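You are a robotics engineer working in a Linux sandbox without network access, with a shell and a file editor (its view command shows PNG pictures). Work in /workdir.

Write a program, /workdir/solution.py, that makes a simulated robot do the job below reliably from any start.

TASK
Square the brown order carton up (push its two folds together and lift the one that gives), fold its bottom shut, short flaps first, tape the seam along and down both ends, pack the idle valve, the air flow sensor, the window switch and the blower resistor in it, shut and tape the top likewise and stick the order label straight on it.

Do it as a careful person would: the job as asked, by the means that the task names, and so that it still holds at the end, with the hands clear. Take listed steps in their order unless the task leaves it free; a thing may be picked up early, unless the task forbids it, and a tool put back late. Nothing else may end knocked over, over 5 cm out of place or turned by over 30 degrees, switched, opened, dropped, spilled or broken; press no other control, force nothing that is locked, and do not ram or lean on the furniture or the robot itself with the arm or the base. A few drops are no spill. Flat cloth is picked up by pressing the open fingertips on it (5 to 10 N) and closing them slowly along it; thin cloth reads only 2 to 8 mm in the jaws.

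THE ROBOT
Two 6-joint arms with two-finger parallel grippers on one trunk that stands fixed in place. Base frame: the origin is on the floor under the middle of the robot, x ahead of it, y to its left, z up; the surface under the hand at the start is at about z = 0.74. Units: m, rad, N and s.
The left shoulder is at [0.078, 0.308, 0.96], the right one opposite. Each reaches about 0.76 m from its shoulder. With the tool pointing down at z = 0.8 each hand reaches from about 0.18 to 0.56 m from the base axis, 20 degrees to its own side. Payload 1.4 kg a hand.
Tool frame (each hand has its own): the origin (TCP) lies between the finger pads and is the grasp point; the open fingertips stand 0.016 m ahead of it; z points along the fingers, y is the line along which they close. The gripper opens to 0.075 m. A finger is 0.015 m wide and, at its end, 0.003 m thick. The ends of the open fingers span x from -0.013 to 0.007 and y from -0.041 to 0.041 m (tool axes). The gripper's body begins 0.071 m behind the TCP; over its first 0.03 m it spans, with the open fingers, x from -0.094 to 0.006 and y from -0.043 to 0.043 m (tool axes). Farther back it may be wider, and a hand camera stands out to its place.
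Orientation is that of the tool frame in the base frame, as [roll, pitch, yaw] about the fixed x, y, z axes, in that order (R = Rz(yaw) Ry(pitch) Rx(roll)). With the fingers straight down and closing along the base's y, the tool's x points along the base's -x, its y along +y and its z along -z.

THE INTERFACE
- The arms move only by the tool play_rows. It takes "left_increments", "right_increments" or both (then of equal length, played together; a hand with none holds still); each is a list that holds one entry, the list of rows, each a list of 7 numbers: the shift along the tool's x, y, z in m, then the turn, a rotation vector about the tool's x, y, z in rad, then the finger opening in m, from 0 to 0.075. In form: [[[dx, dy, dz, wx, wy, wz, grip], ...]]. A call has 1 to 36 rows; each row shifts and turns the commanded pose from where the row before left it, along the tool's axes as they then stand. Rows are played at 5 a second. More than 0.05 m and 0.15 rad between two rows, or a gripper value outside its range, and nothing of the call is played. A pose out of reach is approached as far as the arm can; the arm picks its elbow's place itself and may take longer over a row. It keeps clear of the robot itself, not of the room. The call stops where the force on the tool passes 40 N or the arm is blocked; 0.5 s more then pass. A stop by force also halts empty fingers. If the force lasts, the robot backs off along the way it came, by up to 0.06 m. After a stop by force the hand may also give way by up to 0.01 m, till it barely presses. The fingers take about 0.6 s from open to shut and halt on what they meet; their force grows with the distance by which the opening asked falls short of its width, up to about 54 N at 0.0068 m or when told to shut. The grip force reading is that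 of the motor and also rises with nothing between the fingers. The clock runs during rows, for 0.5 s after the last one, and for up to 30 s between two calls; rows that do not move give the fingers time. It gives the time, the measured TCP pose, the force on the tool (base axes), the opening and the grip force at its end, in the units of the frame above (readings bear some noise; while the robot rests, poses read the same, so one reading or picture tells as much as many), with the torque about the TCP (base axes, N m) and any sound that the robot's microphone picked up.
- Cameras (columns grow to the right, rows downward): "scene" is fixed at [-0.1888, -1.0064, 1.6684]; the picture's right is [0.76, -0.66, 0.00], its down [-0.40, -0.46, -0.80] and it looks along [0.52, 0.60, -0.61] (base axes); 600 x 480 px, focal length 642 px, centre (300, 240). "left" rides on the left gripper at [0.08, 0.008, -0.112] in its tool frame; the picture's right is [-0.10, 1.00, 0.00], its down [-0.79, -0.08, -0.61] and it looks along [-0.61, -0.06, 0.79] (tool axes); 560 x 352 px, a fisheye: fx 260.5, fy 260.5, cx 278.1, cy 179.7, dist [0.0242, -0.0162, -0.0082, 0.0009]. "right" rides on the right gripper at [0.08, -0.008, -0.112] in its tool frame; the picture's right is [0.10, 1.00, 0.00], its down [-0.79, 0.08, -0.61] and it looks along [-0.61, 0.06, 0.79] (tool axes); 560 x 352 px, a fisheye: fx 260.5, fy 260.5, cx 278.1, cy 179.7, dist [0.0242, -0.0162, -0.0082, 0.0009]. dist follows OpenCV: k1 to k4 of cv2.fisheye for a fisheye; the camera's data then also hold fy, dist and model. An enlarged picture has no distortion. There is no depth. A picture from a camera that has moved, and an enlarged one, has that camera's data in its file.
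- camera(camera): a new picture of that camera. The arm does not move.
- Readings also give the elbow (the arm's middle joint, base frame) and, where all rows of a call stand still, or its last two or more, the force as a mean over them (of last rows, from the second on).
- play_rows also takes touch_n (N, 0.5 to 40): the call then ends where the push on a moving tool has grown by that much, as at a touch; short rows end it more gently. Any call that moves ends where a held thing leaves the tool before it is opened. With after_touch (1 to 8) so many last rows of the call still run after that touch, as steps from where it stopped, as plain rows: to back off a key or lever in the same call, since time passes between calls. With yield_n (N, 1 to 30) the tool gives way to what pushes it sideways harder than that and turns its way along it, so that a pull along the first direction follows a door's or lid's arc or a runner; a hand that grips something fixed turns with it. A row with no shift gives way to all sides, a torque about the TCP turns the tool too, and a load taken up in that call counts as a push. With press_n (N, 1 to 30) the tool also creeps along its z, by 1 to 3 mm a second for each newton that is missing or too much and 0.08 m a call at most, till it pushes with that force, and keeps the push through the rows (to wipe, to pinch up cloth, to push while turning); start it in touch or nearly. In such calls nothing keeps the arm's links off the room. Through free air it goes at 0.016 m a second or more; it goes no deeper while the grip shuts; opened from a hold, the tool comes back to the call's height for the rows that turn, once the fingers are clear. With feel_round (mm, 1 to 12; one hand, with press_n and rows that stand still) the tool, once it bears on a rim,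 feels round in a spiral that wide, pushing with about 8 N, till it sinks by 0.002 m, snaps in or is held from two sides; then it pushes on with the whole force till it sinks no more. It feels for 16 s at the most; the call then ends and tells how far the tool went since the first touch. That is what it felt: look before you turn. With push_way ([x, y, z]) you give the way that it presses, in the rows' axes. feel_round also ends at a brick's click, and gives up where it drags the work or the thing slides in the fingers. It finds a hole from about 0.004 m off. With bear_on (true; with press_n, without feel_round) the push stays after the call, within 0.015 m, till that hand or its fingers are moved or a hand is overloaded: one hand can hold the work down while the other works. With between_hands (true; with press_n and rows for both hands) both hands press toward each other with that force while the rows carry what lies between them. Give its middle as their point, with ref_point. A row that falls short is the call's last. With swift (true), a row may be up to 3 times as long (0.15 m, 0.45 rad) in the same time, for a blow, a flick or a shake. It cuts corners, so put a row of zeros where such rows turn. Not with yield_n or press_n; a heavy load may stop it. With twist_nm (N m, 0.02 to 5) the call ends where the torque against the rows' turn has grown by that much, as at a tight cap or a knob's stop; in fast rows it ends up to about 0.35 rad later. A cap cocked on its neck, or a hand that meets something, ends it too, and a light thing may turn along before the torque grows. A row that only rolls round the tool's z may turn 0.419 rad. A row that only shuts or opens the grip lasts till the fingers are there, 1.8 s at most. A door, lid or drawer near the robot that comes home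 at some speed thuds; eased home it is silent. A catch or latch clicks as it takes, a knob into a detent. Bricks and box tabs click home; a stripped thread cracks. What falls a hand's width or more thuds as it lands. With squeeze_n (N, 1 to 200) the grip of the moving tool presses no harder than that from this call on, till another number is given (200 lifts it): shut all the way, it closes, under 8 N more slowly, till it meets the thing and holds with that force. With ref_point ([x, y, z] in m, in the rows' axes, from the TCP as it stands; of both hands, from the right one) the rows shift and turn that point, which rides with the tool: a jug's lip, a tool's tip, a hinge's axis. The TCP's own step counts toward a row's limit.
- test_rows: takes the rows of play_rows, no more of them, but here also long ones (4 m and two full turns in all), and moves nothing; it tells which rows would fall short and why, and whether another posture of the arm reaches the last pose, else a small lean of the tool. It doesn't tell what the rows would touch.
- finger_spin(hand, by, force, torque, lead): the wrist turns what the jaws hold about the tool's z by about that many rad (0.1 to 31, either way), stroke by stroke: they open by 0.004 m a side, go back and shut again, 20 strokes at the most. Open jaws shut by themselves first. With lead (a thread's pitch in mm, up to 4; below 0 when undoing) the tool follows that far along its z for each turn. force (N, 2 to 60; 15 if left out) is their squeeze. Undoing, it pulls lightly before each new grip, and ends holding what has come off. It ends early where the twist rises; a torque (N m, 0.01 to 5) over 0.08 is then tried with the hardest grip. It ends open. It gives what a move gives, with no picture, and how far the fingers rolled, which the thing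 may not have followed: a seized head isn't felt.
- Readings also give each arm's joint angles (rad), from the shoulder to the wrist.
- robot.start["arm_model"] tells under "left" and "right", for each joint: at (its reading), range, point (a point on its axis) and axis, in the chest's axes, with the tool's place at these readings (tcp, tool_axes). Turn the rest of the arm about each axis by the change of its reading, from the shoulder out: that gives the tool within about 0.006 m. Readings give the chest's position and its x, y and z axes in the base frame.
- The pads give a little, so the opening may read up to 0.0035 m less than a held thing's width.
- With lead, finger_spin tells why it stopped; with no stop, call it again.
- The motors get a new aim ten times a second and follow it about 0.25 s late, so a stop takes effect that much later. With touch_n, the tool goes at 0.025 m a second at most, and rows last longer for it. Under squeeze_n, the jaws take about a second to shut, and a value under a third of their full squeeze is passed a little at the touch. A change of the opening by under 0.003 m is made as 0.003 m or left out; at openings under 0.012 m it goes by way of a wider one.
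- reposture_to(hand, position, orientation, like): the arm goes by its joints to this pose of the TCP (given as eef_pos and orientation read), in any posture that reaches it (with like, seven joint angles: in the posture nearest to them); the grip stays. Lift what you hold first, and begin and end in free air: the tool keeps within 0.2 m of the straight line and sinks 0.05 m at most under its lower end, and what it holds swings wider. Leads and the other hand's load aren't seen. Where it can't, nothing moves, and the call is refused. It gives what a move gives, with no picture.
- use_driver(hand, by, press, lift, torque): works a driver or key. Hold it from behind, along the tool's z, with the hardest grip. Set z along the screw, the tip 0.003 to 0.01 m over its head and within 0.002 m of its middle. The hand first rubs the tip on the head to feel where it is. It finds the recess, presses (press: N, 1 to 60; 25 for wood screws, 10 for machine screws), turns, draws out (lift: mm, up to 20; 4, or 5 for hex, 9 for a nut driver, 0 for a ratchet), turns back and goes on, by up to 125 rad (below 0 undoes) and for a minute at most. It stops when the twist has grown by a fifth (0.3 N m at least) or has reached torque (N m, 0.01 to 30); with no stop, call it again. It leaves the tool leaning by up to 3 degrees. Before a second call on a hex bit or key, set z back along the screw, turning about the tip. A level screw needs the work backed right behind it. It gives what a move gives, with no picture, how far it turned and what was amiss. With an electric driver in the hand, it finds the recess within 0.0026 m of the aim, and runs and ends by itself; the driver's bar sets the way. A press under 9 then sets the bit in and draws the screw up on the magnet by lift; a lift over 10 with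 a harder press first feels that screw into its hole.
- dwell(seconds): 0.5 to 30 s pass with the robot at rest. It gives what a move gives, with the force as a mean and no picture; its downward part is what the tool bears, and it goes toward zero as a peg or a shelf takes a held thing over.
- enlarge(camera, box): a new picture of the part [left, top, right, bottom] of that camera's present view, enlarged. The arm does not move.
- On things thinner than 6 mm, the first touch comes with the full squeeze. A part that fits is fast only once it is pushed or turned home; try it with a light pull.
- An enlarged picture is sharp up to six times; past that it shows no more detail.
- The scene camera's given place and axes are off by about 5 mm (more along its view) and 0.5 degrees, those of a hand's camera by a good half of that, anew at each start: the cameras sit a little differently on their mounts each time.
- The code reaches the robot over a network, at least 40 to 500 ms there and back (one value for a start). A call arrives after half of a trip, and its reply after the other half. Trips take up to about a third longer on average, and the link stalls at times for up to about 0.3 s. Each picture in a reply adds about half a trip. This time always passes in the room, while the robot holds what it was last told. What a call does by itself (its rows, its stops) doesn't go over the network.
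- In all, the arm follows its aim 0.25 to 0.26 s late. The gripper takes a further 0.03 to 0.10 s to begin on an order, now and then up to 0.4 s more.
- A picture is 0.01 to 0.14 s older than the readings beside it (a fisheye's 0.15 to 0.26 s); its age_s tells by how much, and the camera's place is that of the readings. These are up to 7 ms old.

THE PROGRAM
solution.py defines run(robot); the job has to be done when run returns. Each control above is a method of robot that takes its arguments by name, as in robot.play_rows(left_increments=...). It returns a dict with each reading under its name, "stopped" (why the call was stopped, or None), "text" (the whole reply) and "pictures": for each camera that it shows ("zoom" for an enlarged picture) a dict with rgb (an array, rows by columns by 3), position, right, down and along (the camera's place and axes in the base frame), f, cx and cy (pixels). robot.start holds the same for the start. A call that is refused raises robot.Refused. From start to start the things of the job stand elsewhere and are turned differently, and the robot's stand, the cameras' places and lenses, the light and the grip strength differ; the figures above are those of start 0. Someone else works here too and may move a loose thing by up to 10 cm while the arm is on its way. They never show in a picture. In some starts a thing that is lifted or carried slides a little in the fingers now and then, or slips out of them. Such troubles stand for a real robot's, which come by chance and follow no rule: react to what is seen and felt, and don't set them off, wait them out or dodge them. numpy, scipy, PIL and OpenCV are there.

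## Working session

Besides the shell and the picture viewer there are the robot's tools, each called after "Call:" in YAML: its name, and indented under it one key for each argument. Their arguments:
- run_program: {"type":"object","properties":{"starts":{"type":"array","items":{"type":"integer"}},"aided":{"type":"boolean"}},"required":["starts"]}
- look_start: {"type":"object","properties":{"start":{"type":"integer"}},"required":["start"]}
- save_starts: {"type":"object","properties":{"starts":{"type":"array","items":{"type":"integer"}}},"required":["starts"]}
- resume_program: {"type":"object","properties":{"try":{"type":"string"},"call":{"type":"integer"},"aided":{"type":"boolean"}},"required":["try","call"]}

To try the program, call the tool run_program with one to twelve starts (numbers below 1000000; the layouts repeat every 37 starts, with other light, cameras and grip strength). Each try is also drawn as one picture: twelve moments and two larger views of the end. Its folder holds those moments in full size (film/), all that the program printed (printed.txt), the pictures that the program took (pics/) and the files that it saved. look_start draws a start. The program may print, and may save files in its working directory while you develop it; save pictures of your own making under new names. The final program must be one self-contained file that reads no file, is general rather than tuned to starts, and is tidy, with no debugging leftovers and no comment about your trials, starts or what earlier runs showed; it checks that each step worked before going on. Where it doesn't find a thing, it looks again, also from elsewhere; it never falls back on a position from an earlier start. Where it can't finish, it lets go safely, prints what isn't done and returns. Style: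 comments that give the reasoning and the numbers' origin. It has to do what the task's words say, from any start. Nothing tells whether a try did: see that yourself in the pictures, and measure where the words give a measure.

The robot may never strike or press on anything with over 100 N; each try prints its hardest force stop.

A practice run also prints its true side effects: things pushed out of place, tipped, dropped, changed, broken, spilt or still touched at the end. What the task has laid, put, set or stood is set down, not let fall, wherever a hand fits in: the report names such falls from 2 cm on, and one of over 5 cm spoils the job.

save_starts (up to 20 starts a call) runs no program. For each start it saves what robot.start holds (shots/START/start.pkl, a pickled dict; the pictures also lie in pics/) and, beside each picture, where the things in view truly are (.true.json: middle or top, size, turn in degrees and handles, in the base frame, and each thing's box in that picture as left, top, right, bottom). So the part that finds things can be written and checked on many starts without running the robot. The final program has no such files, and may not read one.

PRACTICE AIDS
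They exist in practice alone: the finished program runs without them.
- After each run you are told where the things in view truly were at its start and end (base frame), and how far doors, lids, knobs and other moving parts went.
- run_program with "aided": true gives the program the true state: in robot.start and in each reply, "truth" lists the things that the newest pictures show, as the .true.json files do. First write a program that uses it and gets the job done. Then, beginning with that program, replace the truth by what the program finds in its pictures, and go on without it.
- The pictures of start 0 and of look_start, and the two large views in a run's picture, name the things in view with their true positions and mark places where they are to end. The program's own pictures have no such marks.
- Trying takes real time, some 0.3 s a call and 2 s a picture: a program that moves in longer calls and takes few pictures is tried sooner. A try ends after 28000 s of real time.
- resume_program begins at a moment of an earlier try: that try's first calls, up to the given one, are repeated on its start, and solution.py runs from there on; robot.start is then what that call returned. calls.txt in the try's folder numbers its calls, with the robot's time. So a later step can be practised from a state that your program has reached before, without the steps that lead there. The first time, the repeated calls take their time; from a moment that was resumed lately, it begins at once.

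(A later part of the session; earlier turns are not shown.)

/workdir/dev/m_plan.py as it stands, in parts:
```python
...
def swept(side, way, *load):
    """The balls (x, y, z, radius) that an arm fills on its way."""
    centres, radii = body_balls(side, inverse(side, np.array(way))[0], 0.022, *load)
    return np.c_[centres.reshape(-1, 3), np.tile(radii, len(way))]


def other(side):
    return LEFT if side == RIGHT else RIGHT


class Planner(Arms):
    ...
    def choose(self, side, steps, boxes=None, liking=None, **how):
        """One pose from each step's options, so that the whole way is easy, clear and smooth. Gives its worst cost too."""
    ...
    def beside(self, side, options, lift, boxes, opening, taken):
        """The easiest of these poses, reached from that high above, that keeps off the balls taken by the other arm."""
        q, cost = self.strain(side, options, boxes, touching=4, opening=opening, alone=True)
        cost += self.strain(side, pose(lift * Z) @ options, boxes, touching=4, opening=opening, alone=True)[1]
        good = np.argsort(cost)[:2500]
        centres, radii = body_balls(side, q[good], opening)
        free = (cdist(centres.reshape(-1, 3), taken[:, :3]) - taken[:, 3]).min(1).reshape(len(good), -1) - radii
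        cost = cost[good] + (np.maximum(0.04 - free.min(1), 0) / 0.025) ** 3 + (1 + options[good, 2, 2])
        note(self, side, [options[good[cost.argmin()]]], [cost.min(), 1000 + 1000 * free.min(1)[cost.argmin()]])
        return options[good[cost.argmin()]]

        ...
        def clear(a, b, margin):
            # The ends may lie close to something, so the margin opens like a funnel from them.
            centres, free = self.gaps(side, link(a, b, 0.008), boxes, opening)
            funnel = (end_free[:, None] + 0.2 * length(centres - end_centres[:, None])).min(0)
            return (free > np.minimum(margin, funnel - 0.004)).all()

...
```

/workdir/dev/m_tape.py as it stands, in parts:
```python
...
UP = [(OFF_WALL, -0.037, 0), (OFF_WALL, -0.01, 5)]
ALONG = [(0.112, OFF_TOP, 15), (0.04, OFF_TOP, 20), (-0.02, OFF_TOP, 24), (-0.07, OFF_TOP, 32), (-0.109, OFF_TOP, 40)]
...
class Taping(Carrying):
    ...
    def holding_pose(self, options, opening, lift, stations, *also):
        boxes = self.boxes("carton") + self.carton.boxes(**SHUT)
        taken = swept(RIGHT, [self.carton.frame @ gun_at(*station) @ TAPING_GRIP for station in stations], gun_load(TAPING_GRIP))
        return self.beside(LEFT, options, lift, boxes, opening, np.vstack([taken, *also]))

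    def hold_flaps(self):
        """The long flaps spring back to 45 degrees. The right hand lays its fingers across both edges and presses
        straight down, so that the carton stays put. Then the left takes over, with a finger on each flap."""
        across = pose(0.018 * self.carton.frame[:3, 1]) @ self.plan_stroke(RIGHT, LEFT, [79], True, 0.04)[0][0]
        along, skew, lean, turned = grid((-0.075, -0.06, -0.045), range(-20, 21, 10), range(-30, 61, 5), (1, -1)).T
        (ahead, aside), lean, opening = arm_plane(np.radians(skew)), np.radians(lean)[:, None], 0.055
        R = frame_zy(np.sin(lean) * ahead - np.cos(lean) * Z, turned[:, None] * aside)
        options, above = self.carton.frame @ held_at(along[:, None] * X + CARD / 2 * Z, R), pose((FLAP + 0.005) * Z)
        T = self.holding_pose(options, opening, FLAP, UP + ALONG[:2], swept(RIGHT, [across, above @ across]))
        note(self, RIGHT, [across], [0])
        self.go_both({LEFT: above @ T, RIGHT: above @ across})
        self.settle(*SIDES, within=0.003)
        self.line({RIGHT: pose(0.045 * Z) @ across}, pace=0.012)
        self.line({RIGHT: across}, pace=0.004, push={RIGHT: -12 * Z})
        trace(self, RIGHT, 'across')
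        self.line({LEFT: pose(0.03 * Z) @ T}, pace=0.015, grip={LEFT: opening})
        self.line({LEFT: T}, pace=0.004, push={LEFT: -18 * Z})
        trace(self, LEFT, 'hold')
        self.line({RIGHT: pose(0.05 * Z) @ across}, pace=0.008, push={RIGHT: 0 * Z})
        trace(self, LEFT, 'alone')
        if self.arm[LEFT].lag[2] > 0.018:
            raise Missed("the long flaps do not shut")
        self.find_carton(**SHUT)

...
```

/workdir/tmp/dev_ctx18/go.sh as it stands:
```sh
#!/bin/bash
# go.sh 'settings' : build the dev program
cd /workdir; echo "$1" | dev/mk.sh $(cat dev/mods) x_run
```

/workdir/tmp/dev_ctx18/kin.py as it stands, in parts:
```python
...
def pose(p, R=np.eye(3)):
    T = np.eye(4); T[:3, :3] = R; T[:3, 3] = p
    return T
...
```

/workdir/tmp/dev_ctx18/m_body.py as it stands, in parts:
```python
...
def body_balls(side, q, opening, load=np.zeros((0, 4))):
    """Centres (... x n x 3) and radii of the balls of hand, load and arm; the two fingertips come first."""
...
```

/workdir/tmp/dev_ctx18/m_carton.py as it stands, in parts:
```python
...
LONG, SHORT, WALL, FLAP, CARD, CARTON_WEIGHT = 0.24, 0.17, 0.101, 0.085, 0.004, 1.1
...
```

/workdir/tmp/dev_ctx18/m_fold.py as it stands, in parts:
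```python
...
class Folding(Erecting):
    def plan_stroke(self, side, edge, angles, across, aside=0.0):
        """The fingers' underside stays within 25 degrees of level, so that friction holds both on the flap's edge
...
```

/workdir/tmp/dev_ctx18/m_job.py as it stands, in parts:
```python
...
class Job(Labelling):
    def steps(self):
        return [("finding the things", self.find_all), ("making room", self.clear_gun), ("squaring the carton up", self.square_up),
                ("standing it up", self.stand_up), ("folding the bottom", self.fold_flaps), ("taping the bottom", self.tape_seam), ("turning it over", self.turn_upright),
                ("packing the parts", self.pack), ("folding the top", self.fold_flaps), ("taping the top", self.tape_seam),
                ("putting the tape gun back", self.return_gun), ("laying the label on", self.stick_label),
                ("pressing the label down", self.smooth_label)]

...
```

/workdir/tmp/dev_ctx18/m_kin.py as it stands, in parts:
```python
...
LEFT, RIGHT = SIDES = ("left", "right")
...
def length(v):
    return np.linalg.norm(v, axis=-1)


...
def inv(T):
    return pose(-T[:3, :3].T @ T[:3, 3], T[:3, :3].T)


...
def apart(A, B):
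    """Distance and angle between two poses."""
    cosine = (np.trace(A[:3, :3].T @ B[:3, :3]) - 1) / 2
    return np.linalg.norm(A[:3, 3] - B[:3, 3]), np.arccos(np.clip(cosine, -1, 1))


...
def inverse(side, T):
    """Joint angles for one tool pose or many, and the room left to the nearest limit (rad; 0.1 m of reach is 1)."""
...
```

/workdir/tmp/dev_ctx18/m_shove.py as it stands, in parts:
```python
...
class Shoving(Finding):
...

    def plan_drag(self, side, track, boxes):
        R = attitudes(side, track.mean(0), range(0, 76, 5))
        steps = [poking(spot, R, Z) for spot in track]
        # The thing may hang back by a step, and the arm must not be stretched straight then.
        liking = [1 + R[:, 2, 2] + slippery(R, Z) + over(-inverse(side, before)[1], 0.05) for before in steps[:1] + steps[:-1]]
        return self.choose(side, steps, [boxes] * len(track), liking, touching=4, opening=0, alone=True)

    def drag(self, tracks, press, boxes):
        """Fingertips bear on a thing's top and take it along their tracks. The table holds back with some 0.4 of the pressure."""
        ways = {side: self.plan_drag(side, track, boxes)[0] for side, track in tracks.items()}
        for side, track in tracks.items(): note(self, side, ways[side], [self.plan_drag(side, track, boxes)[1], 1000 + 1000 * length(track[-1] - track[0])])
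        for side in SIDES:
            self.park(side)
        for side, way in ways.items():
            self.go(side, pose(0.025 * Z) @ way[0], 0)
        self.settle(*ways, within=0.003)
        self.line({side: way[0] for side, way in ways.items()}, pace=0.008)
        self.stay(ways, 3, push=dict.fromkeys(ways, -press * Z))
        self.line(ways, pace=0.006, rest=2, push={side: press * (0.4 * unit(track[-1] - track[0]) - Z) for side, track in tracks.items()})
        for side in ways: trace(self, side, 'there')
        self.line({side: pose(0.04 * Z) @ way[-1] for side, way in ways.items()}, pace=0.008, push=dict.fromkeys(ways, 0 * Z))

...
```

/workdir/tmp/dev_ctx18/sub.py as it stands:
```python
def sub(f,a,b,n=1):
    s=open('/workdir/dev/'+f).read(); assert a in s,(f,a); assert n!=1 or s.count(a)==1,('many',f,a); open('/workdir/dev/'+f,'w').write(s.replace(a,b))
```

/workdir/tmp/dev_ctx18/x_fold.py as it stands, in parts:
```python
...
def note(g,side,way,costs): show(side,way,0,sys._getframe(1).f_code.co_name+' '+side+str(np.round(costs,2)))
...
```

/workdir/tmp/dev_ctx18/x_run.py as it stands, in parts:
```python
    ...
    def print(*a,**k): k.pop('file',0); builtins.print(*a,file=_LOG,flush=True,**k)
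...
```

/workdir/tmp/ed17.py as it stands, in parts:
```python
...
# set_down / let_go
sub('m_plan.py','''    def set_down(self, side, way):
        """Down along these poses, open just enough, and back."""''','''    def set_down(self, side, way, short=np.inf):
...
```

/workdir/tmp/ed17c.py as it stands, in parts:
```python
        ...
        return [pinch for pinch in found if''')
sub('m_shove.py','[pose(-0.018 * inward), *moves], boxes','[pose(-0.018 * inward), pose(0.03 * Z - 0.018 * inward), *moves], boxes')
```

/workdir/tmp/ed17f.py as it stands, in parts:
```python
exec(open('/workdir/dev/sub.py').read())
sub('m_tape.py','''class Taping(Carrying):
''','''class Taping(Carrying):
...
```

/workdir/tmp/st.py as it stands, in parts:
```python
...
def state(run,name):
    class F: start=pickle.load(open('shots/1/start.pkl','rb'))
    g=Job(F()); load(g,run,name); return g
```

```bash
cd /workdir; cat dev/m_body.py; sed -n '38,56p' runs/105_start127/log.txt | cut -c1-200;  sed -n '98,116p' runs/105_start124/log.txt | cut -c1-150
```

```text
# ------------------------------------------------------------------ what may collide
# The arm and hand are a set of balls, everything else is boxes.

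# One finger: x, distance outward from its pad, z and radius. It is a triangular
# plate, straight along its +x edge and thickening towards the palm.
FINGER = np.array([[0.000, 0.000, 0.010, 0.006], [-0.008, 0.001, -0.006, 0.009], [-0.003, 0.006, -0.026, 0.010],
                   [-0.031, 0.006, -0.026, 0.011], [-0.008, 0.012, -0.053, 0.016], [-0.045, 0.012, -0.053, 0.018],
                   [-0.078, 0.010, -0.063, 0.016]])
# Palm, motor, camera stalk, camera and the ends of the fingers' rails: x, y, z and radius.
PALM = np.array([[-0.044, 0, -0.092, 0.049], [-0.044, 0, -0.135, 0.036], [0.010, 0, -0.138, 0.014],
                 [0.048, 0, -0.132, 0.014], [0.088, 0, -0.125, 0.028]]
                + [[x, y, -0.08, 0.012] for x in (-0.012, -0.076) for y in (-0.037, 0.037)])
# The four long edges of the shut fingers: where each begins at the tip, and the way it runs.
RIDGE_START = np.array([[x, y, 0.016] for x in (0.007, -0.008) for y in (0.003, -0.003)])
RIDGE_WAY = np.array([[x, y, -1] for x in (0, -1) for y in (0.36, -0.36)])


def hand_balls(opening):
    fingers = [(FINGER + [0, opening / 2, 0, 0]) * [1, sign, 1, 1] for sign in (1, -1)]
    return np.vstack([np.stack(fingers, 1).reshape(-1, 4), PALM])


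def body_balls(side, q, opening, load=np.zeros((0, 4))):
    """Centres (... x n x 3) and radii of the balls of hand, load and arm; the two fingertips come first."""
    T, points, axes = skeleton(side, q)
    riding = np.vstack([hand_balls(opening), load])
    shoulder, elbow, cuff, wrist = (points[..., k, :] for k in range(1, 5))
    # The forearm is cranked: it leaves the elbow 0.06 m off the joint.
    chord = unit(cuff - elbow)
    crank = cuff - 0.245 * (np.cos(FORE_BEND) * chord + np.sin(FORE_BEND) * cross(axes[..., 1, :], chord))
    links = [(wrist, 0.04), (wrist + 0.062 * axes[..., 4, :], 0.044), (cuff, 0.048), (elbow, 0.06)]
    links += [(cuff + t * (crank - cuff), 0.042) for t in (0.2, 0.4, 0.6, 0.8, 1.0)]
    links += [(shoulder + t * (elbow - shoulder), 0.048) for t in (0.0, 0.25, 0.5, 0.75)]
    centres = np.concatenate([riding[:, :3] @ np.swapaxes(T[..., :3, :3], -1, -2) + T[..., None, :3, 3],
                              np.stack([centre for centre, _ in links], -2)], -2)
    return centres, np.concatenate([riding[:, 3], [radius for _, radius in links]])


class Box:
    """A box, given by a frame and its lowest and highest corner in that frame."""

    SIGNS = np.array([[x, y, z] for x in (-1, 1) for y in (-1, 1) for z in (-1, 1)])

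    def __init__(self, frame, low, high):
        self.frame = frame @ pose((np.asarray(low) + high) / 2)
        self.half = (np.asarray(high) - low) / 2

    def distance(self, points):
        """Below 0 inside."""
        beyond = np.abs((points - self.frame[:3, 3]) @ self.frame[:3, :3]) - self.half
        return length(np.maximum(beyond, 0)) + np.minimum(beyond.max(-1), 0)

    def entry(self, starts, ways, margin=0.0):
        """After how many of their ways rays enter the box; infinite where they miss it."""
        ways = ways @ self.frame[:3, :3] + 1e-9
        middle, half = (self.frame[:3, 3] - starts) @ self.frame[:3, :3] / ways, (self.half + margin) / np.abs(ways)
        first = np.maximum((middle - half).max(-1), 0)
        return np.where(first < (middle + half).min(-1), first, np.inf)

    def corners(self):
        return at(self.frame, self.SIGNS * self.half)

    def points(self):
        return at(self.frame, grid(*(np.linspace(-1, 1, count) for count in (7, 5, 4))) * self.half)

    def placed(self, frame):
        return Box(frame @ self.frame, -self.half, self.half)


# The beam that carries both arms, and the mast behind them, as the scene camera shows them.
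TRUNK = [Box(pose(), (-0.1, -0.44, 0.77), (0.17, 0.44, 0.85)), Box(pose(), (-0.1, -0.07, 0), (0.04, 0.07, 1.7))]
gap 0.0394
   r down 0.0394 err [-1.  2. -1.] [ 0. -0.  3.]
workplace right[2.92] [(58, 61, -28)]
  work cost inf
workplace right[2.92] [(58, 61, -28)]
carry_towards left[   4.11 1045.   1000.  ] [(76, 11, 44), (70, -10, -9)]
   >> [93] stopped in row 22 (left hand): the arm was blocked (arm near the other arm); the commanded pose is now the measured one
   >> [96] left hand out of reach, approached as far as the arm can: row 1 (row 1: the arm would meet the other arm; short by 0.009 m and 0.017 rad)
   >> [96] the right upper arm leant on something, up to 10 N
  seen [104] t=267 match 0.987 [ 0.381 -0.298  0.816] yaw -79.9 shear 3.4 moved [-0.  0.] | true lw=94 [  2.   2. -11.] 0.3
  rivals [(22294, 0.0, 0, 0, 0.0), (17567, 0.0, 0, 0, 0.0)]
  work cost inf
workplace right[2.93] [(58, 61, -28)]
carry_towards left[   4. 1045. 1000.] [(76, 11, 44), (70, -10, -9)]
   >> [105] stopped in row 33 (left hand): the arm was blocked (hand on something outside); the commanded pose is now the measured one
  seen [116] t=300 match 0.988 [ 0.375 -0.3    0.816] yaw -75.6 shear -4.1 moved [-6. -2.] | true lw=86 [ 3.  3. -9.] -0.1
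  rivals [(22596, 0.0, 0, 0, 0.0), (19777, 0.0, 0, 0, 0.0)]
  work cost inf
workplace right[2.92] [(58, 61, -28)]
  [164] gap 0.0219 roller [ 452. -166. -120.] F [-1. -0. -7.] 
   r down 0.0219 err [1. 2. 1.] [ 0. -1. -2.]
  gun [179] match 0.98 [ 0.482 -0.627  0.763] 20 [-4. -1. -1.] 0.8
SAVED ready0 after call 179 t=448
beside left[ 14.65 979.58] [(54, -13, 9)]
hold_flaps right[0] [(55, 41, 71)]
   >> [182] left hand out of reach, approached as far as the arm can: row 21 (row 21: the arm would meet the other arm; short by 0.01 m and 0.017 rad)
   >> [183] left hand out of reach, approached as far as the arm can: row 1 (row 1: the arm would meet the other arm; short by 0.035 m and 0.07 rad)
   >> [183] right hand out of reach, approached as far as the arm can: row 1 (row 1: the arm would meet the other arm; short by 0.01 m and 0.017 rad)
   >> [184] left hand out of reach, approached as far as the arm can: row 1 (row 1: the arm would meet the other arm; short by 0.045 m and 0.105 rad)
   >> [184] right hand out of reach, approached as far as the arm can: row 1 (row 1: the arm would meet the other arm; short by 0.016 m and 0.035 rad)
   >> [185] left hand out of reach, approached as far as the arm can: row 1 (row 1: the arm would meet the other arm; short by 0.044 m and 0.105 rad)
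   >> [185] right hand out of reach, approached as far as the arm can: row 1 (row 1: the arm would meet the other arm; short by 0.019 m and 0.052 rad)
   r across err [ -9. -31. -59.] [ 1. -1.  3.]
   >> [189] left hand out of reach, approached as far as the arm can: row 1 (row 1: the arm would meet the other arm; short by 0.005 m and 0.017 rad)
   l hold err [-31. -64.  38.] [0. 0. 5.]
   >> [190] right hand out of reach, approached as far as the arm can: row 1 (row 1: the arm would meet the other arm; short by 0.04 m and 0.087 rad)
   l alone err [-31. -64.  38.] [-0.  0.  5.]
MISSED the long flaps do not shut
```

```bash
cd /workdir; sed -n '86,118p' runs/105_start127/calls.txt | cut -c1-170; sed -n '56,66p' runs/105_start127/log.txt | cut -c1-200; sed -n '20,38p' runs/105_start127/log.txt | cut -c1-200; cat dev/m_erect.py | sed -n 1,110p
```

```text
86 226.9 s play_rows
87 227.9 s play_rows
88 229.9 s play_rows
89 230.9 s play_rows
90 232.5 s play_rows
91 233.9 s play_rows
92 240.6 s play_rows
93 246.8 s play_rows
94 247.6 s reposture_to
95 248.4 s reposture_to
96 249.7 s play_rows
97 251.6 s play_rows
98 253.0 s play_rows
99 254.8 s play_rows
100 259.6 s play_rows
101 261.4 s play_rows
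102 266.3 s play_rows
103 267.4 s dwell
104 267.5 s camera
105 278.7 s play_rows
106 279.5 s reposture_to
107 280.3 s reposture_to
108 281.7 s play_rows
109 283.5 s play_rows
110 284.9 s play_rows
111 286.7 s play_rows
112 291.5 s play_rows
113 293.3 s play_rows
114 298.5 s play_rows
115 299.5 s dwell
116 299.6 s camera
117 307.2 s play_rows
118 310.9 s play_rows
workplace right[2.92] [(58, 61, -28)]
carry_towards right[   5.89 1015.   1000.27] [(-50, 69, -45), (6, 30, 110)]
   r pinch 0.0031 err [ 8. -5.  7.] [-1.  0. -2.]
   r over 0.0028 err [ 1. -1. -0.] [-5.  4. -4.]
  seen [133] t=336 match 0.931 [ 0.45  -0.293  0.865] yaw -136.7 shear -1.0 moved [10.  7.] | true lw=88 [ 5.  2. -9.] 0.5
  work cost 31.8
workplace right[3.06] [(55, 63, -32)]
carry_towards right[   2.49 1000.   1000.14] [(17, 11, -32), (18, -9, 24)]
   r pinch 0.0028 err [ 0. -1.  1.] [ 5. -0.  2.]
   r over 0.0028 err [2. 2. 1.] [-7. -1. -5.]
  seen [146] t=367 match 0.964 [ 0.435 -0.326  0.865] yaw -17.3 shear -2.1 moved [-5. -1.] | true lw=87 [ 4.  2. -9.] 0.5
   l 0 err [-5. -4.  2.] [-4. 12.  5.]   r 0 err [0. 8. 2.] [  4. -14.  -1.]
   l 6 err [-5. -4.  2.] [-5. 13.  6.]   r 6 err [ 0.  9. -2.] [  4. -13.  -2.]
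   l 7 err [-5. -5.  3.] [-6. 19.  8.]   r 7 err [ 0. 12.  2.] [  6. -20.  -1.]
   l 16 err [-5. -4.  3.] [-4. 15.  6.]   r 16 err [-3. 11.  2.] [  5. -18.   1.]
   l 40 err [-5. -3.  2.] [-4.  8.  4.]   r 40 err [-5. 10.  2.] [  4. -11.   1.]
   l 53.333333333333336 err [-5. -2.  1.] [-4.  9.  4.]   r 53.333333333333336 err [-6. 10. -1.] [  4. -10.   3.]
   l 66.66666666666667 err [-5. -2.  1.] [-3.  9.  5.]   r 66.66666666666667 err [-7. 16. -0.] [ 3. -8.  2.]
   l 80.0 err [-5. -2.  1.] [-3.  8.  4.]   r 80.0 err [-11.  21.  -3.] [ 2. -8.  2.]
   r 92 err [ -7.  -0. -10.] [ 3. -5.  4.]
   r alone err [ -8.   4. -10.] [ 2. -4.  4.]
   r 136 err [-3. -4. -3.] [ 2. -3.  1.]
  seen [76] t=190 match 0.987 [ 0.381 -0.298  0.816] yaw -79.6 shear 3.5 moved [-10.  12.] | true lw=94 [  2.   1. -11.] 0.6
SAVED s3 after call 76 t=190
== 3 standing it up [76] t=190
workplace right[1.6] [(66, 50, -19)]
workplace right[4.91] [(53, 65, -34)]
lay_ready right[4.4] [(22, 1, -29)]
  parts [82] 0.391 -0.110 y3 m0.87 | 0.389 -0.112 y4 m0.00
gap 0.0394

# ------------------------------------------------------------------ squaring the carton up

# The hinges of the lower and of the raised fold, in the flat carton's frame. It gapes by 2 degrees, which gives a push
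# only 3.5 mm of leverage, and each millimetre that a fingertip bears beside a hinge takes half a millimetre of that away.
FOLDS = np.array([[-LONG / 2, 0, 0.003], [LONG / 2 + SHORT, 0, 0.0105]])
FLAT = np.array([(LONG + SHORT) / 2, WALL / 2 + FLAP, 0.012])      # half its length, half its width, and its height
FLAT_TOP = pose((SHORT / 2, 0, FLAT[2]))


def prodding(flat, fold, higher=0.0):
    """Tool poses with one finger on the table and a corner of the other on a fold, and how unlike the best one each is."""
    inward = -np.sign(fold[0])
    tilt, aside, twist, turned = grid(range(20, 51, 5), range(-55, 56, 5), range(-40, 41, 10), (1, -1)).T
    pointing = inward * np.tan(np.radians(tilt))[:, None] * X + np.tan(np.radians(aside))[:, None] * Y - Z
    R = frame_zy(pointing, turned[:, None] * arm_plane(np.radians(twist))[0])
    corners = RIDGE_START @ np.swapaxes(R, 1, 2)
    corners = np.take_along_axis(corners, np.argsort(-inward * corners[..., :1], 1), 1)
    behind = np.concatenate([corners[:, 1:] - corners[:, :1], RIDGE_WAY @ np.swapaxes(R, 1, 2)], 1)
    sharp = np.degrees(np.arctan2(-inward * behind[..., 0], np.abs(behind[..., 2]))).min(1)
    parting = inward * turned[:, None] * R[:, :, 1]
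    opening = (fold[2] + higher + np.minimum(behind[:, :3, 2].min(1), 0)) / np.maximum(parting[:, 2], 0.01)
    liking = (np.maximum(12 - sharp, 0) / 12) ** 2 + (aside / 100) ** 2 + (twist / 80) ** 2 + (np.minimum(opening, 0) / 0.002) ** 2
    good = (liking < 1.5) & (parting[:, 2] > 0.25)
    tips = corners[:, 0] + parting * opening[:, None] / 2
    return (flat @ pose(fold + higher * Z - tips, R))[good], liking[good]


def fold_arc(flat, angle, radius=SHORT):
    """How the fold that gives has moved when the carton has opened by that angle."""
    return pose(flat[:3, :3] @ (rot(Y, -angle) @ (radius * X) - SHORT * X))


def opened(flat, angle):
    """The carton that lay flat in that frame, opened by that angle."""
    middle = rot(Y, -angle) @ (SHORT / 2 * X) + (0, -WALL / 2, CARD / 2)
    return Carton(flat @ pose(middle, rot(X, 90)), WALL + FLAP, angle - 90)


class Erecting(Shoving):

    gape = 0                                  # degrees by which the carton is open

    def plan_opening(self, flat, higher=0.0):
        """The hand that lifts, its pose on the raised fold, the other's pose on the lower fold, and the cost."""
        along = flat[:3, 0]
        lifter, boxes = RIGHT if along[1] < 0.3 else LEFT, self.boxes("carton")
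        options, liking = prodding(flat, FOLDS[0])
        stop, first = self.easiest(other(lifter), options, [pose(-0.008 * along), pose(0.03 * Z - 0.01 * along)], boxes, liking,
                                   touching=4, opening=0, alone=True)
        options, liking = prodding(flat, FOLDS[1], higher)
        lift, second = self.easiest(lifter, options, [fold_arc(flat, angle) for angle in (90, 45, 136)] + [pose(0.01 * along)], boxes, liking,
                                    touching=4, opening=0.015, alone=True)
        # It cannot rise under the arms' beam. Leaning over, its wall hangs 44 degrees above the table beyond the lower fold.
        wall = at(flat @ pose(FOLDS[0], rot(Y, -136)), grid(np.linspace(0.04, SHORT, 6), np.linspace(-1, 1, 7) * FLAT[1], [0]))
        rising = Box(flat @ FLAT_TOP @ pose(0.06 * Z), -FLAT, FLAT).points()
        room = min(TRUNK[0].distance(rising).min() - 0.015, *(box.distance(wall).min() for box in boxes))
        return lifter, lift, stop, max(first, second) + over(0.015 - room, 0.01)

    def look_for_flat(self):
        points, views = at(self.flat @ FLAT_TOP, Box.SIGNS * FLAT * 1.2), []
        for side in SIDES:
            self.park(side)
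        for again in range(3):
            views += [self.look_at(side, points, 0.42, again) for side in SIDES]
            with suppress(Failed):
                return self.find_flat(views)
        raise Failed("the flat carton is not in sight")

    def clear_flat(self):
        """Drag the flat carton to where both hands get at its folds."""
        card, hands = Box(pose(), -FLAT, FLAT * (1, 1, 0)), Box(pose(), (-FLAT[0] - 0.04, -0.03, 0), (FLAT[0] + 0.04, 0.02, 0))
        for attempt in range(8):
            top = self.flat @ FLAT_TOP
            yaw = heading(top[:3, 0])
            places = all_standing(np.arange(0.36, 0.55, 0.025), np.arange(-0.45, 0, 0.025), np.clip(yaw, (-100, -115), (-80, -70)), top[2, 3])
            places = places[self.room_round(places, card, 0.07) > 0.012]
            costs = over(0.05 - self.room_round(places, hands, 1), 0.04) + 10 * remoteness(places, top)
            goal = self.better_place(top, places[np.argsort(costs)[:50:2]], lambda place: self.plan_opening(place @ inv(FLAT_TOP))[3], 1.3 + 0.2 * attempt)
            if goal is None:
                return
            # 40 degrees at a time keep the two hands side by side.
            frames = np.array([between(top, goal, t) for t in np.linspace(0, 0.7 / max(apart(top, goal)[1], 0.7), 5)])
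            spots = np.array([(-0.04, 0.1, -0.002), (-0.04, -0.1, -0.002)]) @ frames[2, :3, :3]
            self.drag(dict(zip(SIDES, at_each(frames, spots).swapaxes(0, 1))), 6, self.boxes("carton"))
            self.flat = frames[-1] @ inv(FLAT_TOP)
            self.solids["carton"] = flat_boxes(self.flat)
            self.look_for_flat()
            print('  flat now', (self.flat @ FLAT_TOP)[:2, 3].round(3), round(heading(self.flat[:3, 0])))

    def look_for_sprung(self):
        """A carton that has got away from the fingertips stays part open. Gives by how many degrees."""
        def model(x, y, yaw, angle):
            return opened(self.flat @ standing(x, y, yaw, 0), angle).boxes()

        found, views = np.array([-0.02, 0, 0, 35]), []
        self.solids["carton"] = model(*found) + model(0, 0, 0, 90)
        for again in range(3):
            views += [self.look_at(side, np.vstack(corners_of(self.solids["carton"])), 0.42, again) for side in SIDES]
            for spread in ((0.04, 0.02, 8, 25), (0.008, 0.008, 2, 5)):
                found, match = fit(patches_of(views, "card", at(self.flat, 0.05 * (X + Z)), 0.3), lambda *place: corners_of(model(*place)), found, spread)
            print('  sprung', found, match, truth_line())
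            if again and match > 0.9:
                self.flat, self.solids["carton"] = self.flat @ standing(*found[:3], 0), model(*found)
                return found[3]
        raise Failed("the carton does not lie as it should")

    def square_up(self):
        """The hands' height is known to a millimetre or two, so a fold that does not give is tried lower and higher."""
        for higher in (0, -0.0015, 0.0015, -0.0007, 0.0007, -0.003, 0.003, 0):
```

```bash
cd /workdir; python3 - <<'E'
exec(open('/workdir/dev/sub.py').read())
sub('m_plan.py','''def other(side):''','''def crowding(side, q, opening, taken):
    """A cost for postures that come near such balls. The robot keeps its arms some 0.03 apart."""
    centres, radii = body_balls(side, q, opening)
    free = (cdist(centres.reshape(-1, 3), taken[:, :3]) - taken[:, 3]).min(1).reshape(len(q), -1) - radii
    return (np.maximum(0.04 - free.min(1), 0) / 0.025) ** 3


def other(side):''')
sub('m_plan.py','''        centres, radii = body_balls(side, q[good], opening)
        free = (cdist(centres.reshape(-1, 3), taken[:, :3]) - taken[:, 3]).min(1).reshape(len(good), -1) - radii
        cost = cost[good] + (np.maximum(0.04 - free.min(1), 0) / 0.025) ** 3 + (1 + options[good, 2, 2])
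        note(self, side, [options[good[cost.argmin()]]], [cost.min(), 1000 + 1000 * free.min(1)[cost.argmin()]])
''','''        cost = cost[good] + crowding(side, q[good], opening, taken) + (1 + options[good, 2, 2])
        note(self, side, [options[good[cost.argmin()]]], [cost.min()])
''')
sub('m_shove.py','''    def plan_drag(self, side, track, boxes):
''','''    def plan_drag(self, side, track, boxes, others_way=()):
''')
sub('m_shove.py','''        return self.choose(side, steps, [boxes] * len(track), liking, touching=4''','''        for k, T in enumerate(others_way):
            liking[k] += crowding(side, inverse(side, steps[k])[0], 0, swept(other(side), [T]))
        return self.choose(side, steps, [boxes] * len(track), liking, touching=4''')
sub('m_shove.py','''        ways = {side: self.plan_drag(side, track, boxes)[0] for side, track in tracks.items()}
        for side, track in tracks.items(): note(self, side, ways[side], [self.plan_drag(side, track, boxes)[1], 1000 + 1000 * length(track[-1] - track[0])])
''','''        ways = {}
        for side, track in tracks.items():
            ways[side], cost = self.plan_drag(side, track, boxes, ways.get(other(side), ()))
            note(self, side, ways[side], [cost, 1000 + 1000 * length(track[-1] - track[0])])
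''')
E
cat dev/m_fold.py; cat tmp/rv.py | head -40; sed -n '117,132p' runs/105_start124/log.txt | cut -c1-150; grep -n "seen\|work" runs/105_start124/log.txt | sed -n '8,22p' | cut -c1-150
```

```text
# ------------------------------------------------------------------ folding the flaps
# A crease resists with 0.25 to 0.5 N m, far more than the light carton's friction on
# the table can answer. So no flap is pushed from the side: it is pressed from above.

BITE = 0.025                                  # how far the fingers reach over a flap's edge


def astride(holds, carton, edge, angle, lean, reach, finger=0.0):
    """Tool poses with the jaws across a flap. holds: place along the crease, tilt along it and which way round.
    The point that lies finger metres outward of the jaws' middle comes onto the flap, reach from the crease."""
    spot, tilt, turned = holds.T
    tilt = np.radians(tilt)[:, None]
    R = carton.flap(edge, lean)[:3, :3] @ frame_zy(np.sin(tilt) * Y - np.cos(tilt) * Z, turned[:, None] * X)
    point = at(carton.flap(edge, angle), spot[:, None] * Y + reach * Z)
    return held_at(point + finger * carton.flap(edge, lean)[:3, 0], R)


class Folding(Erecting):

    def plan_stroke(self, side, edge, angles, across, aside=0.0):
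        """The fingers' underside stays within 25 degrees of level, so that friction holds both on the flap's edge
        and on the table. The hand comes from outside the carton, or from across it."""
        carton = self.carton
        inward, along, _, middle = carton.crease(edge)[:3].T
        backward = inward if across else -inward                  # from the fingertips to the wrist
        R = attitudes(side, middle, range(15, 86, 5), range(-70, 71, 10), range(-100, 101, 10))
        R = R[-R[:, :, 2] @ backward > 0.8 * np.abs(R[:, :, 2] @ along)]
        ridges = RIDGE_WAY @ np.swapaxes(R, 1, 2)
        slopes = np.degrees(np.arctan2(ridges[..., 2], ridges @ backward))
        slope, lowest = slopes.min(1), (np.arange(len(R)), slopes.argmin(1))
        tips, ridges = (RIDGE_START @ np.swapaxes(R, 1, 2))[lowest], ridges[lowest]
        bearing = tips + BITE * ridges / length(cross(ridges, along))[:, None]
        steps, liking = [], []
        for angle in angles:
            point, under = at(carton.flap(edge, angle), FLAP * Z), bearing
            if not across:
                off = slope - np.interp(angle, (0, 30, 70, 90, 120), (0, 8, 10, 14, 40))
            elif angle < 80:
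                off = slope - 8
            else:
                point, under = at(carton.flap(edge, angle), (FLAP - BITE) * Z), tips
                off = np.minimum(slope - 20, 0)
            fit = np.abs(off) < 9
            if not fit.any():
                return None, np.inf
            spots = np.repeat(np.linspace(-1, 1, 3) * (0.02 if edge in ENDS else 0.035), fit.sum())
            steps.append(pose(point + (aside + spots[:, None]) * along - np.tile(under[fit], (3, 1)), np.tile(R[fit], (3, 1, 1))))
            liking.append(10 * np.abs(spots) + np.tile(off[fit] / 12, 3) ** 2)
        boxes = self.boxes("carton") + (carton.boxes(left=180, right=90) if edge == LEFT else carton.boxes(**{edge: 180}))
        way, worst = self.choose(side, steps, [boxes] * len(steps), liking, opening=0, alone=True)
        return way, worst + 0.3 * across

    def hold_near_flap(self, way):
        """The left hand keeps it level from beyond the carton's end, clear of the right flap and of the hand that folds that."""
        spots = at(self.carton.flap(NEAR, 98), grid([0], (0.02, 0.03, 0.04), (0.045, 0.06)))
        options = np.concatenate([poking(spot, attitudes(LEFT, spot, range(20, 66, 5), rolls=range(-45, 46, 15)), Z) for spot in spots])
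        boxes = self.boxes("carton") + [box for angle in (0, 30, 60, 90) for box in self.carton.boxes(near=180, right=angle)]
        T = self.beside(LEFT, options, 0.06, boxes, 0, swept(RIGHT, way))
        self.go_both({LEFT: pose(0.06 * Z) @ T, RIGHT: pose(0.03 * Z) @ way[0]})
        self.line({LEFT: T}, pace=0.01, push={LEFT: -4 * Z})
        trace(self, LEFT, 'hold')

    def stroke(self, side, edge, angles, way):
        """Lay the shut fingers flat on a flap's edge and stroke it over. Gives how many steps the flap followed."""
        inward = self.carton.crease(edge)[:3, 0]
        for k, (angle, T) in enumerate(zip(angles, way)):
            # The weight that tips a short flap over, measured; a long crease takes more by its length.
            push = np.interp(angle, (0, 15, 50), (0.5, 1.2, 0)) * inward - np.interp(angle, (0, 15, 30, 70, 110), (3.5, 6.5, 7.5, 5, 3)) * Z
            if edge in SIDES:
                push *= LONG / SHORT * np.interp(angle, (45, 90), (1, 2.3 if edge == LEFT else 1))
            self.line({side: T}, pace=0.008, push={side: push})
            trace(self, side, angle)
            if edge in SIDES and self.arm[side].lag[2] > 0.016:       # it is wedged on a short flap
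                self.stay([side], 10, push={side: push - 10 * Z})
                trace(self, side, 'harder')
            if self.arm[side].lag[2] > 0.025:
                return k
        return len(way)

    def lift_off(self, side, way):
        """Back along a stroke as far as the flap springs after the fingers, and up."""
        self.line({side: way[::-1] + [pose(0.05 * Z) @ way[0]]}, pace=0.015, push={side: 0 * Z})

    def stroke_flap(self, edge):
        """Tells whether it gave. The right hand folds both long flaps, the left one from across the right one."""
        angles = (min(self.carton.folded[edge], 12), 15, 30, 50, 70, 88) + (106, 120) * (edge in ENDS)
        hands = product(SIDES, (False, True)) if edge in ENDS else [(RIGHT, edge == LEFT)]
        plans = [(*self.plan_stroke(side, edge, angles, across), side) for side, across in hands]
        way, _, side = min(plans, key=lambda plan: plan[1])
        note(self, side, way, [plan[1] for plan in plans])
        if edge == RIGHT:
            self.hold_near_flap(way)
        else:
            self.make_room(side)
            self.go(side, pose(0.03 * Z) @ way[0], 0)
        done = self.stroke(side, edge, angles, way)
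        self.lift_off(side, way[min(done, 3):done + 1])
        if edge == RIGHT:
            self.line({LEFT: pose(0.06 * Z) @ self.arm[LEFT].aim}, pace=0.015, push={LEFT: 0 * Z})
        return done == len(way)

    def fold_long_flap(self, edge):
        """Tells whether it has gone over; it then springs back to about 45 degrees, and else to about 12."""
        gave = self.stroke_flap(edge)
        self.carton.folded[edge] = 12
        self.find_carton([self.carton.moved()] * int(gave), **{edge: 45 if gave else 12})
        return self.carton.folded[edge] == 45

    def plan_squeeze(self, side, edge, stations):
        carton = self.carton
        holds = grid(np.linspace(-0.05, 0.05, 11), range(-40, 41, 5), (1, -1))
        boxes, leans = self.boxes("carton") + carton.boxes(**{edge: 180}), np.arange(-40, 41, 5)
        poses = np.array([[astride(holds, carton, edge, angle, lean, reach, -opening / 2) for lean in leans]
                          for angle, reach, opening in stations])
        costs = np.array([self.strain(side, T, boxes, opening=station[2], alone=True)[1] + leans[:, None] ** 2 / 900
                          for T, station in zip(poses, stations)])
        total = costs.min(1).sum(0) + 10 * np.abs(holds[:, 0]) + (holds[:, 1] / 30) ** 2
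        best = total.argmin()
        return [T[cost[:, best].argmin(), best] for T, cost in zip(poses, costs)], total.min()

    def squeeze_crease(self, edge, until, seconds):
        """A short flap springs back by 50 to 75 degrees and would jam the long ones.
        Press it down with one finger and shut the jaws on it and its wall, so that it stays level."""
        gap = 0.009 + 0.035 * np.tan(np.radians(180 - until))
        first = min(self.carton.folded[edge], 80)
        stations = [(32, 0.088, OPEN), (first, 0.05, OPEN), (90, 0.05, OPEN), (120, 0.056, OPEN), (until + 6, 0.033, gap)]
        plans = [(*self.plan_squeeze(side, edge, stations), side) for side in SIDES]
        way, _, side = min(plans, key=lambda plan: plan[1])
        note(self, side, way, [plan[1] for plan in plans])
        self.make_room(side)
        self.go(side, way[0], OPEN)
        self.line({side: way[1:4]}, pace=0.008, push={side: -3.5 * Z})
        self.line({side: way[4]}, pace=0.002, grip={side: (OPEN, gap)}, squeeze_n=12)
        self.wait(seconds)
        trace(self, side, until)
        self.line({side: way[3]}, pace=0.004, grip={side: (gap, OPEN)})
        self.line({side: way[2::-1]}, pace=0.012, push={side: 0 * Z})
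exec(open('tmp/st.py').read())
import re,glob
def views_before(d,n,count,g):
    """the last count hand views up to call n"""
    calls=[l for l in open(d+'/calls.txt').read().split('\n') if l.strip()]; k=0; files=[]
    pics=sorted([f for f in glob.glob(d+'/pics/*.png') if '/000_' not in f],key=lambda f:int(f.split('/')[-1].split('_')[0]))
    cams=[l for l in calls if re.search(r'camera|enlarge',l)]
    num=lambda l:int(re.search(r'\d+',l)[0])
    sel=[f for f,l in zip(pics,cams) if num(l)<=n][-count:]; views=[]
    for f in sel:
        p=loadpic(f); side=f.split('_')[-1][:-4]; v=View(side,p); a=g.arm[side]
        nominal=g.eye[side][0]@inv(a.mount); q=inverse(side,v.frame@inv(nominal))[0]; a.sliding=np.zeros(6); q=q+a.unread(q)
        v.joints,v.frame=q,forward(side,q)@g.eye[side][0]; v.hide(*body_balls(side,q,0)); v.mark_table(g.outline,g.table); views.append(v)
    return views
   >> [191] left hand out of reach, approached as far as the arm can: row 1 (row 1: the arm would meet the other arm; short by 0.04 m and 0.105 rad)
   >> [192] left hand out of reach, approached as far as the arm can: row 1 (row 1: the arm would meet the other arm; short by 0.032 m and 0.052 rad)
   >> [197] right hand out of reach, approached as far as the arm can: row 2 (row 2: the arm would meet the other arm; short by 0.005 m and 0.0 rad)
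  gun [205] match 0.98 [ 0.482 -0.626  0.763] 20 [-4. -0. -1.] 1.0
  seen [206] t=516 match 0.971 [ 0.483 -0.189  0.869] yaw -48.1 shear 0.0 moved [12. 23.] | true bbf=46 fbf=48 lbf=92 rbf=87 lw=90 [-6. -2. -3.] 0.0
  rivals [(8773, -0.0, -773, -355, -0.95), (9104, -0.0, -775, -356, -0.95)]
  work cost 0.3
  gun [212] match 1.00 [ 0.481 -0.627  0.763] 20 [-5. -1. -1.] 0.5
SAVED ready0_212 after call 212 t=526
beside left[   0.58 1025.53] [(48, -18, 15)]
hold_flaps right[0] [(64, 18, -64)]
   r across err [-11.   1. -16.] [ 1.  1. 14.]
   l hold err [-3. -3. -3.] [ 0. -2. 21.]
   l alone err [-3. -3. -3.] [-2. -1. 21.]
  seen [226] t=562 match 0.983 [ 0.483 -0.193  0.869] yaw -48.2 shear 0.0 moved [-1. -4.] | true lbf=92 lw=90 [ 2. -0. -2.] -0.3
  rivals [(22000, 0.0, -2950, 0, -0.99)]
37:workplace right[0.94] [(62, 57, -25)]
41:  seen [88] t=243 match 0.975 [ 0.478 -0.202  0.869] yaw -45.0 shear -0.2 moved [-2. -2.] | true lw=90 [-4. -2. -3.] 0.5
42:  work cost 0.7
45:  work cost 0.7
55:  seen [101] t=273 match 0.993 [ 0.473 -0.194  0.869] yaw -45.3 shear -4.5 moved [-5.  8.] | true rbf=66 lw=88 [-6. -3. -2.] 2.1
65:  seen [114] t=303 match 0.926 [ 0.474 -0.192  0.869] yaw -47.2 shear -1.6 moved [1. 2.] | true lbf=65 rbf=66 lw=90 [-5. -4. -3.] -0.0
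68:  seen [123] t=329 match 0.982 [ 0.48  -0.2    0.869] yaw -43.0 shear 0.1 moved [ 6. -8.] | true lbf=93 rbf=66 lw=91 [-3. -2. -3.] -0.4
69:  work cost 0.8
80:  seen [138] t=364 match 0.926 [ 0.477 -0.201  0.869] yaw -42.2 shear 1.6 moved [-3. -1.] | true bbf=46 lbf=92 rbf=86 lw=91 [-5. -4. -3.] 0.3
89:  seen [149] t=392 match 0.976 [ 0.472 -0.213  0.869] yaw -44.3 shear 0.0 moved [ -6. -12.] | true bbf=47 fbf=48 lbf=92 rbf=88 lw=89 [-7. -2. -3.] 
93:  work cost 0.9
121:  seen [206] t=516 match 0.971 [ 0.483 -0.189  0.869] yaw -48.1 shear 0.0 moved [12. 23.] | true bbf=46 fbf=48 lbf=92 rbf=87 lw=90 [-6. -2. -3.] 0
123:  work cost 0.3
131:  seen [226] t=562 match 0.983 [ 0.483 -0.193  0.869] yaw -48.2 shear 0.0 moved [-1. -4.] | true lbf=92 lw=90 [ 2. -0. -2.] -0.3
163:  seen [299] t=717 match 0.976 [ 0.486 -0.19   0.869] yaw -42.9 shear 0.0 moved [5. 0.] | true lbf=92 lw=90 [-6.  1. -3.] -0.2
```

```bash
cd /workdir; python3 - <<'E'
exec(open('/workdir/dev/sub.py').read())
sub('m_fold.py','''angles, across, aside=0.0):''','''angles, across, aside=0.0, others_way=()):''')
sub('m_fold.py','''            liking.append(10 * np.abs(spots) + np.tile(off[fit] / 12, 3) ** 2)
''','''            liking.append(10 * np.abs(spots) + np.tile(off[fit] / 12, 3) ** 2)
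        for k, T in enumerate(others_way):
            liking[k] += crowding(side, inverse(side, steps[k])[0], 0, swept(other(side), [T]))
''')
sub('m_tape.py','''        across = pose(0.018 * self.carton.frame[:3, 1]) @ self.plan_stroke(RIGHT, LEFT, [79], True, 0.04)[0][0]
''','')
sub('m_tape.py','''        T = self.holding_pose(options, opening, FLAP, UP + ALONG[:2], swept''','''        short = pose(0.018 * self.carton.frame[:3, 1])
        T = self.holding_pose(options, opening, FLAP, UP + ALONG[:2])
        across = short @ self.plan_stroke(RIGHT, LEFT, [79], True, 0.04, [inv(short) @ T])[0][0]
        T = self.holding_pose(options, opening, FLAP, UP + ALONG[:2], swept''')
E
grep -h "^hold_flaps" runs/10[35]_*/log.txt | sed 's/.*\[(//' | sort | uniq -c | sort -k1nr | head -50 | tr '\n' ' '; dev/go.sh ''; cat tmp/st.py | head -30; for s in 13 14 23; do python3 dev/dry.py $s -v 2>&1 | grep -i "hold_flaps\|beside\|^drag\|=>" | cut -c1-140; done
```

```text
     10 64, 18, -64)]       3 43, 58, 8)]       3 61, 36, -69)]       3 64, 16, -63)]       3 64, 19, -64)]       2 64, 17, -63)]       2 64, 20, -65)]       1 26, 31, 80)]       1 35, 62, -1)]       1 39, 60, 4)]       1 40, 60, 4)]       1 41, 60, 5)]       1 41, 60, 6)]       1 42, 59, 7)]       1 47, 56, 12)]       1 54, 52, 13)]       1 55, 41, 71)]       1 56, 50, 16)]       1 58, 41, 27)]       1 61, 35, -68)]       1 61, 35, -69)]       1 64, 17, -64)] exec(open('tmp/c1.py').read().split("if __name")[0])
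DRY=True
def state(run,name):
    class F: start=pickle.load(open('shots/1/start.pkl','rb'))
    g=Job(F()); load(g,run,name); return g
13: [found], [s2], DRAG2:6, dragL 0.1, dragR 0.0, open_cR 0.2, open_cL 0.2, [s3], workplR 0.4, workplR 0.6, workplR 0.6, carry_L 0.9, [s4], 
14: [found], lay_guR 0.6, shift_R 0.1, [s2], DRAG2:6, dragL 0.2, dragR 0.0, open_cR 0.6, open_cL 0.6, [s3], workplR 1.9, workplR 2.3, workpl
23: [found], [s2], DRAG2:6, dragL 0.0, dragR 0.1, DRAG2:6, dragL 0.0, dragR 0.0, open_cR 0.5, open_cL 0.5, [s3], workplR 0.5, workplR 0.5, w
```

```bash
cd /workdir; cat > tmp/h1.py <<'E'
import builtins
exec(open('tmp/rv.py').read())
class Stop(Exception): pass
out=[]
def note(g,side,way,costs):
    q=inverse(side,way[0])[0]
    T=way[0]; out.append('%s %.1f z%s x%s'%(side[0],costs[0],(inv(g.carton.frame)@T)[:3,2].round(1),(inv(g.carton.frame)@T)[:3,0].round(1)) if side==RIGHT else '%.1f'%costs[0])
def gb(self,poses): raise Stop
Job.go_both=gb
import os
for d in sorted(glob.glob('runs/105_*'))+sorted(glob.glob('runs/103_*'))[:6]:
    for n in ('ready0','ready4'):
        try: g=state(d[5:],n)
        except Exception as e: continue
        out.clear()
        try: g.hold_flaps()
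        except Stop: pass
        builtins.print(d[5:],n,*out)
E
timeout 500 python3 tmp/h1.py
```

```text
105_start124 ready0 0.3 0.3 r 0.0 z[-0.3  0.9 -0.4] x[-0.7 -0.4 -0.6]
105_start124 ready4 0.2 0.2 r 0.0 z[-0.3  0.9 -0.4] x[-0.7 -0.5 -0.6]
105_start125 ready0 0.4 0.4 r 0.0 z[-0.3  0.9 -0.4] x[-0.7 -0.5 -0.6]
105_start125 ready4 0.2 0.2 r 0.0 z[-0.2  0.9 -0.4] x[-0.6 -0.4 -0.7]
105_start126 ready0 0.2 0.2 r 0.0 z[-0.2  0.9 -0.4] x[-0.6 -0.4 -0.7]
105_start126 ready4 0.2 0.2 r 0.0 z[-0.3  0.9 -0.4] x[-0.6 -0.5 -0.6]
105_start127 ready0 0.5 0.5 r 0.0 z[-0.2  0.9 -0.4] x[-0.7 -0.4 -0.6]
105_start127 ready4 0.2 0.2 r 0.0 z[-0.6  0.7 -0.4] x[ 0.7  0.2 -0.7]
105_start128 ready0 0.2 0.2 r 0.0 z[-0.4  0.9 -0.4] x[-0.6 -0.5 -0.6]
105_start129 ready0 0.4 0.4 r 0.0 z[-0.2  0.9 -0.4] x[-0.7 -0.4 -0.6]
105_start129 ready4 0.2 0.2 r 0.0 z[-0.2  0.9 -0.4] x[-0.7 -0.4 -0.6]
105_start130 ready0 0.3 0.3 r 0.0 z[-0.2  0.9 -0.4] x[-0.6 -0.4 -0.7]
105_start130 ready4 0.2 0.2 r 0.0 z[-0.2  0.9 -0.4] x[-0.6 -0.4 -0.7]
105_start131 ready0 0.3 0.3 r 0.0 z[-0.3  0.9 -0.4] x[-0.7 -0.5 -0.6]
105_start132 ready0 0.4 0.4 r 0.0 z[-0.2  0.9 -0.4] x[-0.7 -0.4 -0.6]
105_start133 ready0 0.2 0.2 r 0.0 z[-0.2  0.9 -0.4] x[-0.6 -0.4 -0.7]
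105_start133 ready4 0.2 0.2 r 0.0 z[-0.3  0.9 -0.4] x[-0.6 -0.5 -0.6]
105_start134 ready0 0.2 0.2 r 0.0 z[-0.2  0.9 -0.4] x[-0.6 -0.4 -0.7]
105_start134 ready4 0.2 0.2 r 0.0 z[-0.3  0.9 -0.4] x[-0.7 -0.5 -0.6]
105_start135 ready0 0.3 0.3 r 0.0 z[-0.2  0.9 -0.4] x[-0.6 -0.4 -0.7]
105_start135 ready4 0.2 0.2 r 0.0 z[-0.3  0.9 -0.4] x[-0.6 -0.5 -0.6]
103_start112 ready0 0.3 0.3 r 0.0 z[-0.3  0.9 -0.4] x[-0.7 -0.5 -0.6]
103_start112 ready4 0.2 0.2 r 0.0 z[-0.3  0.9 -0.4] x[-0.6 -0.4 -0.7]
103_start116 ready0 0.4 0.4 r 0.0 z[-0.2  0.9 -0.4] x[-0.7 -0.4 -0.6]
```

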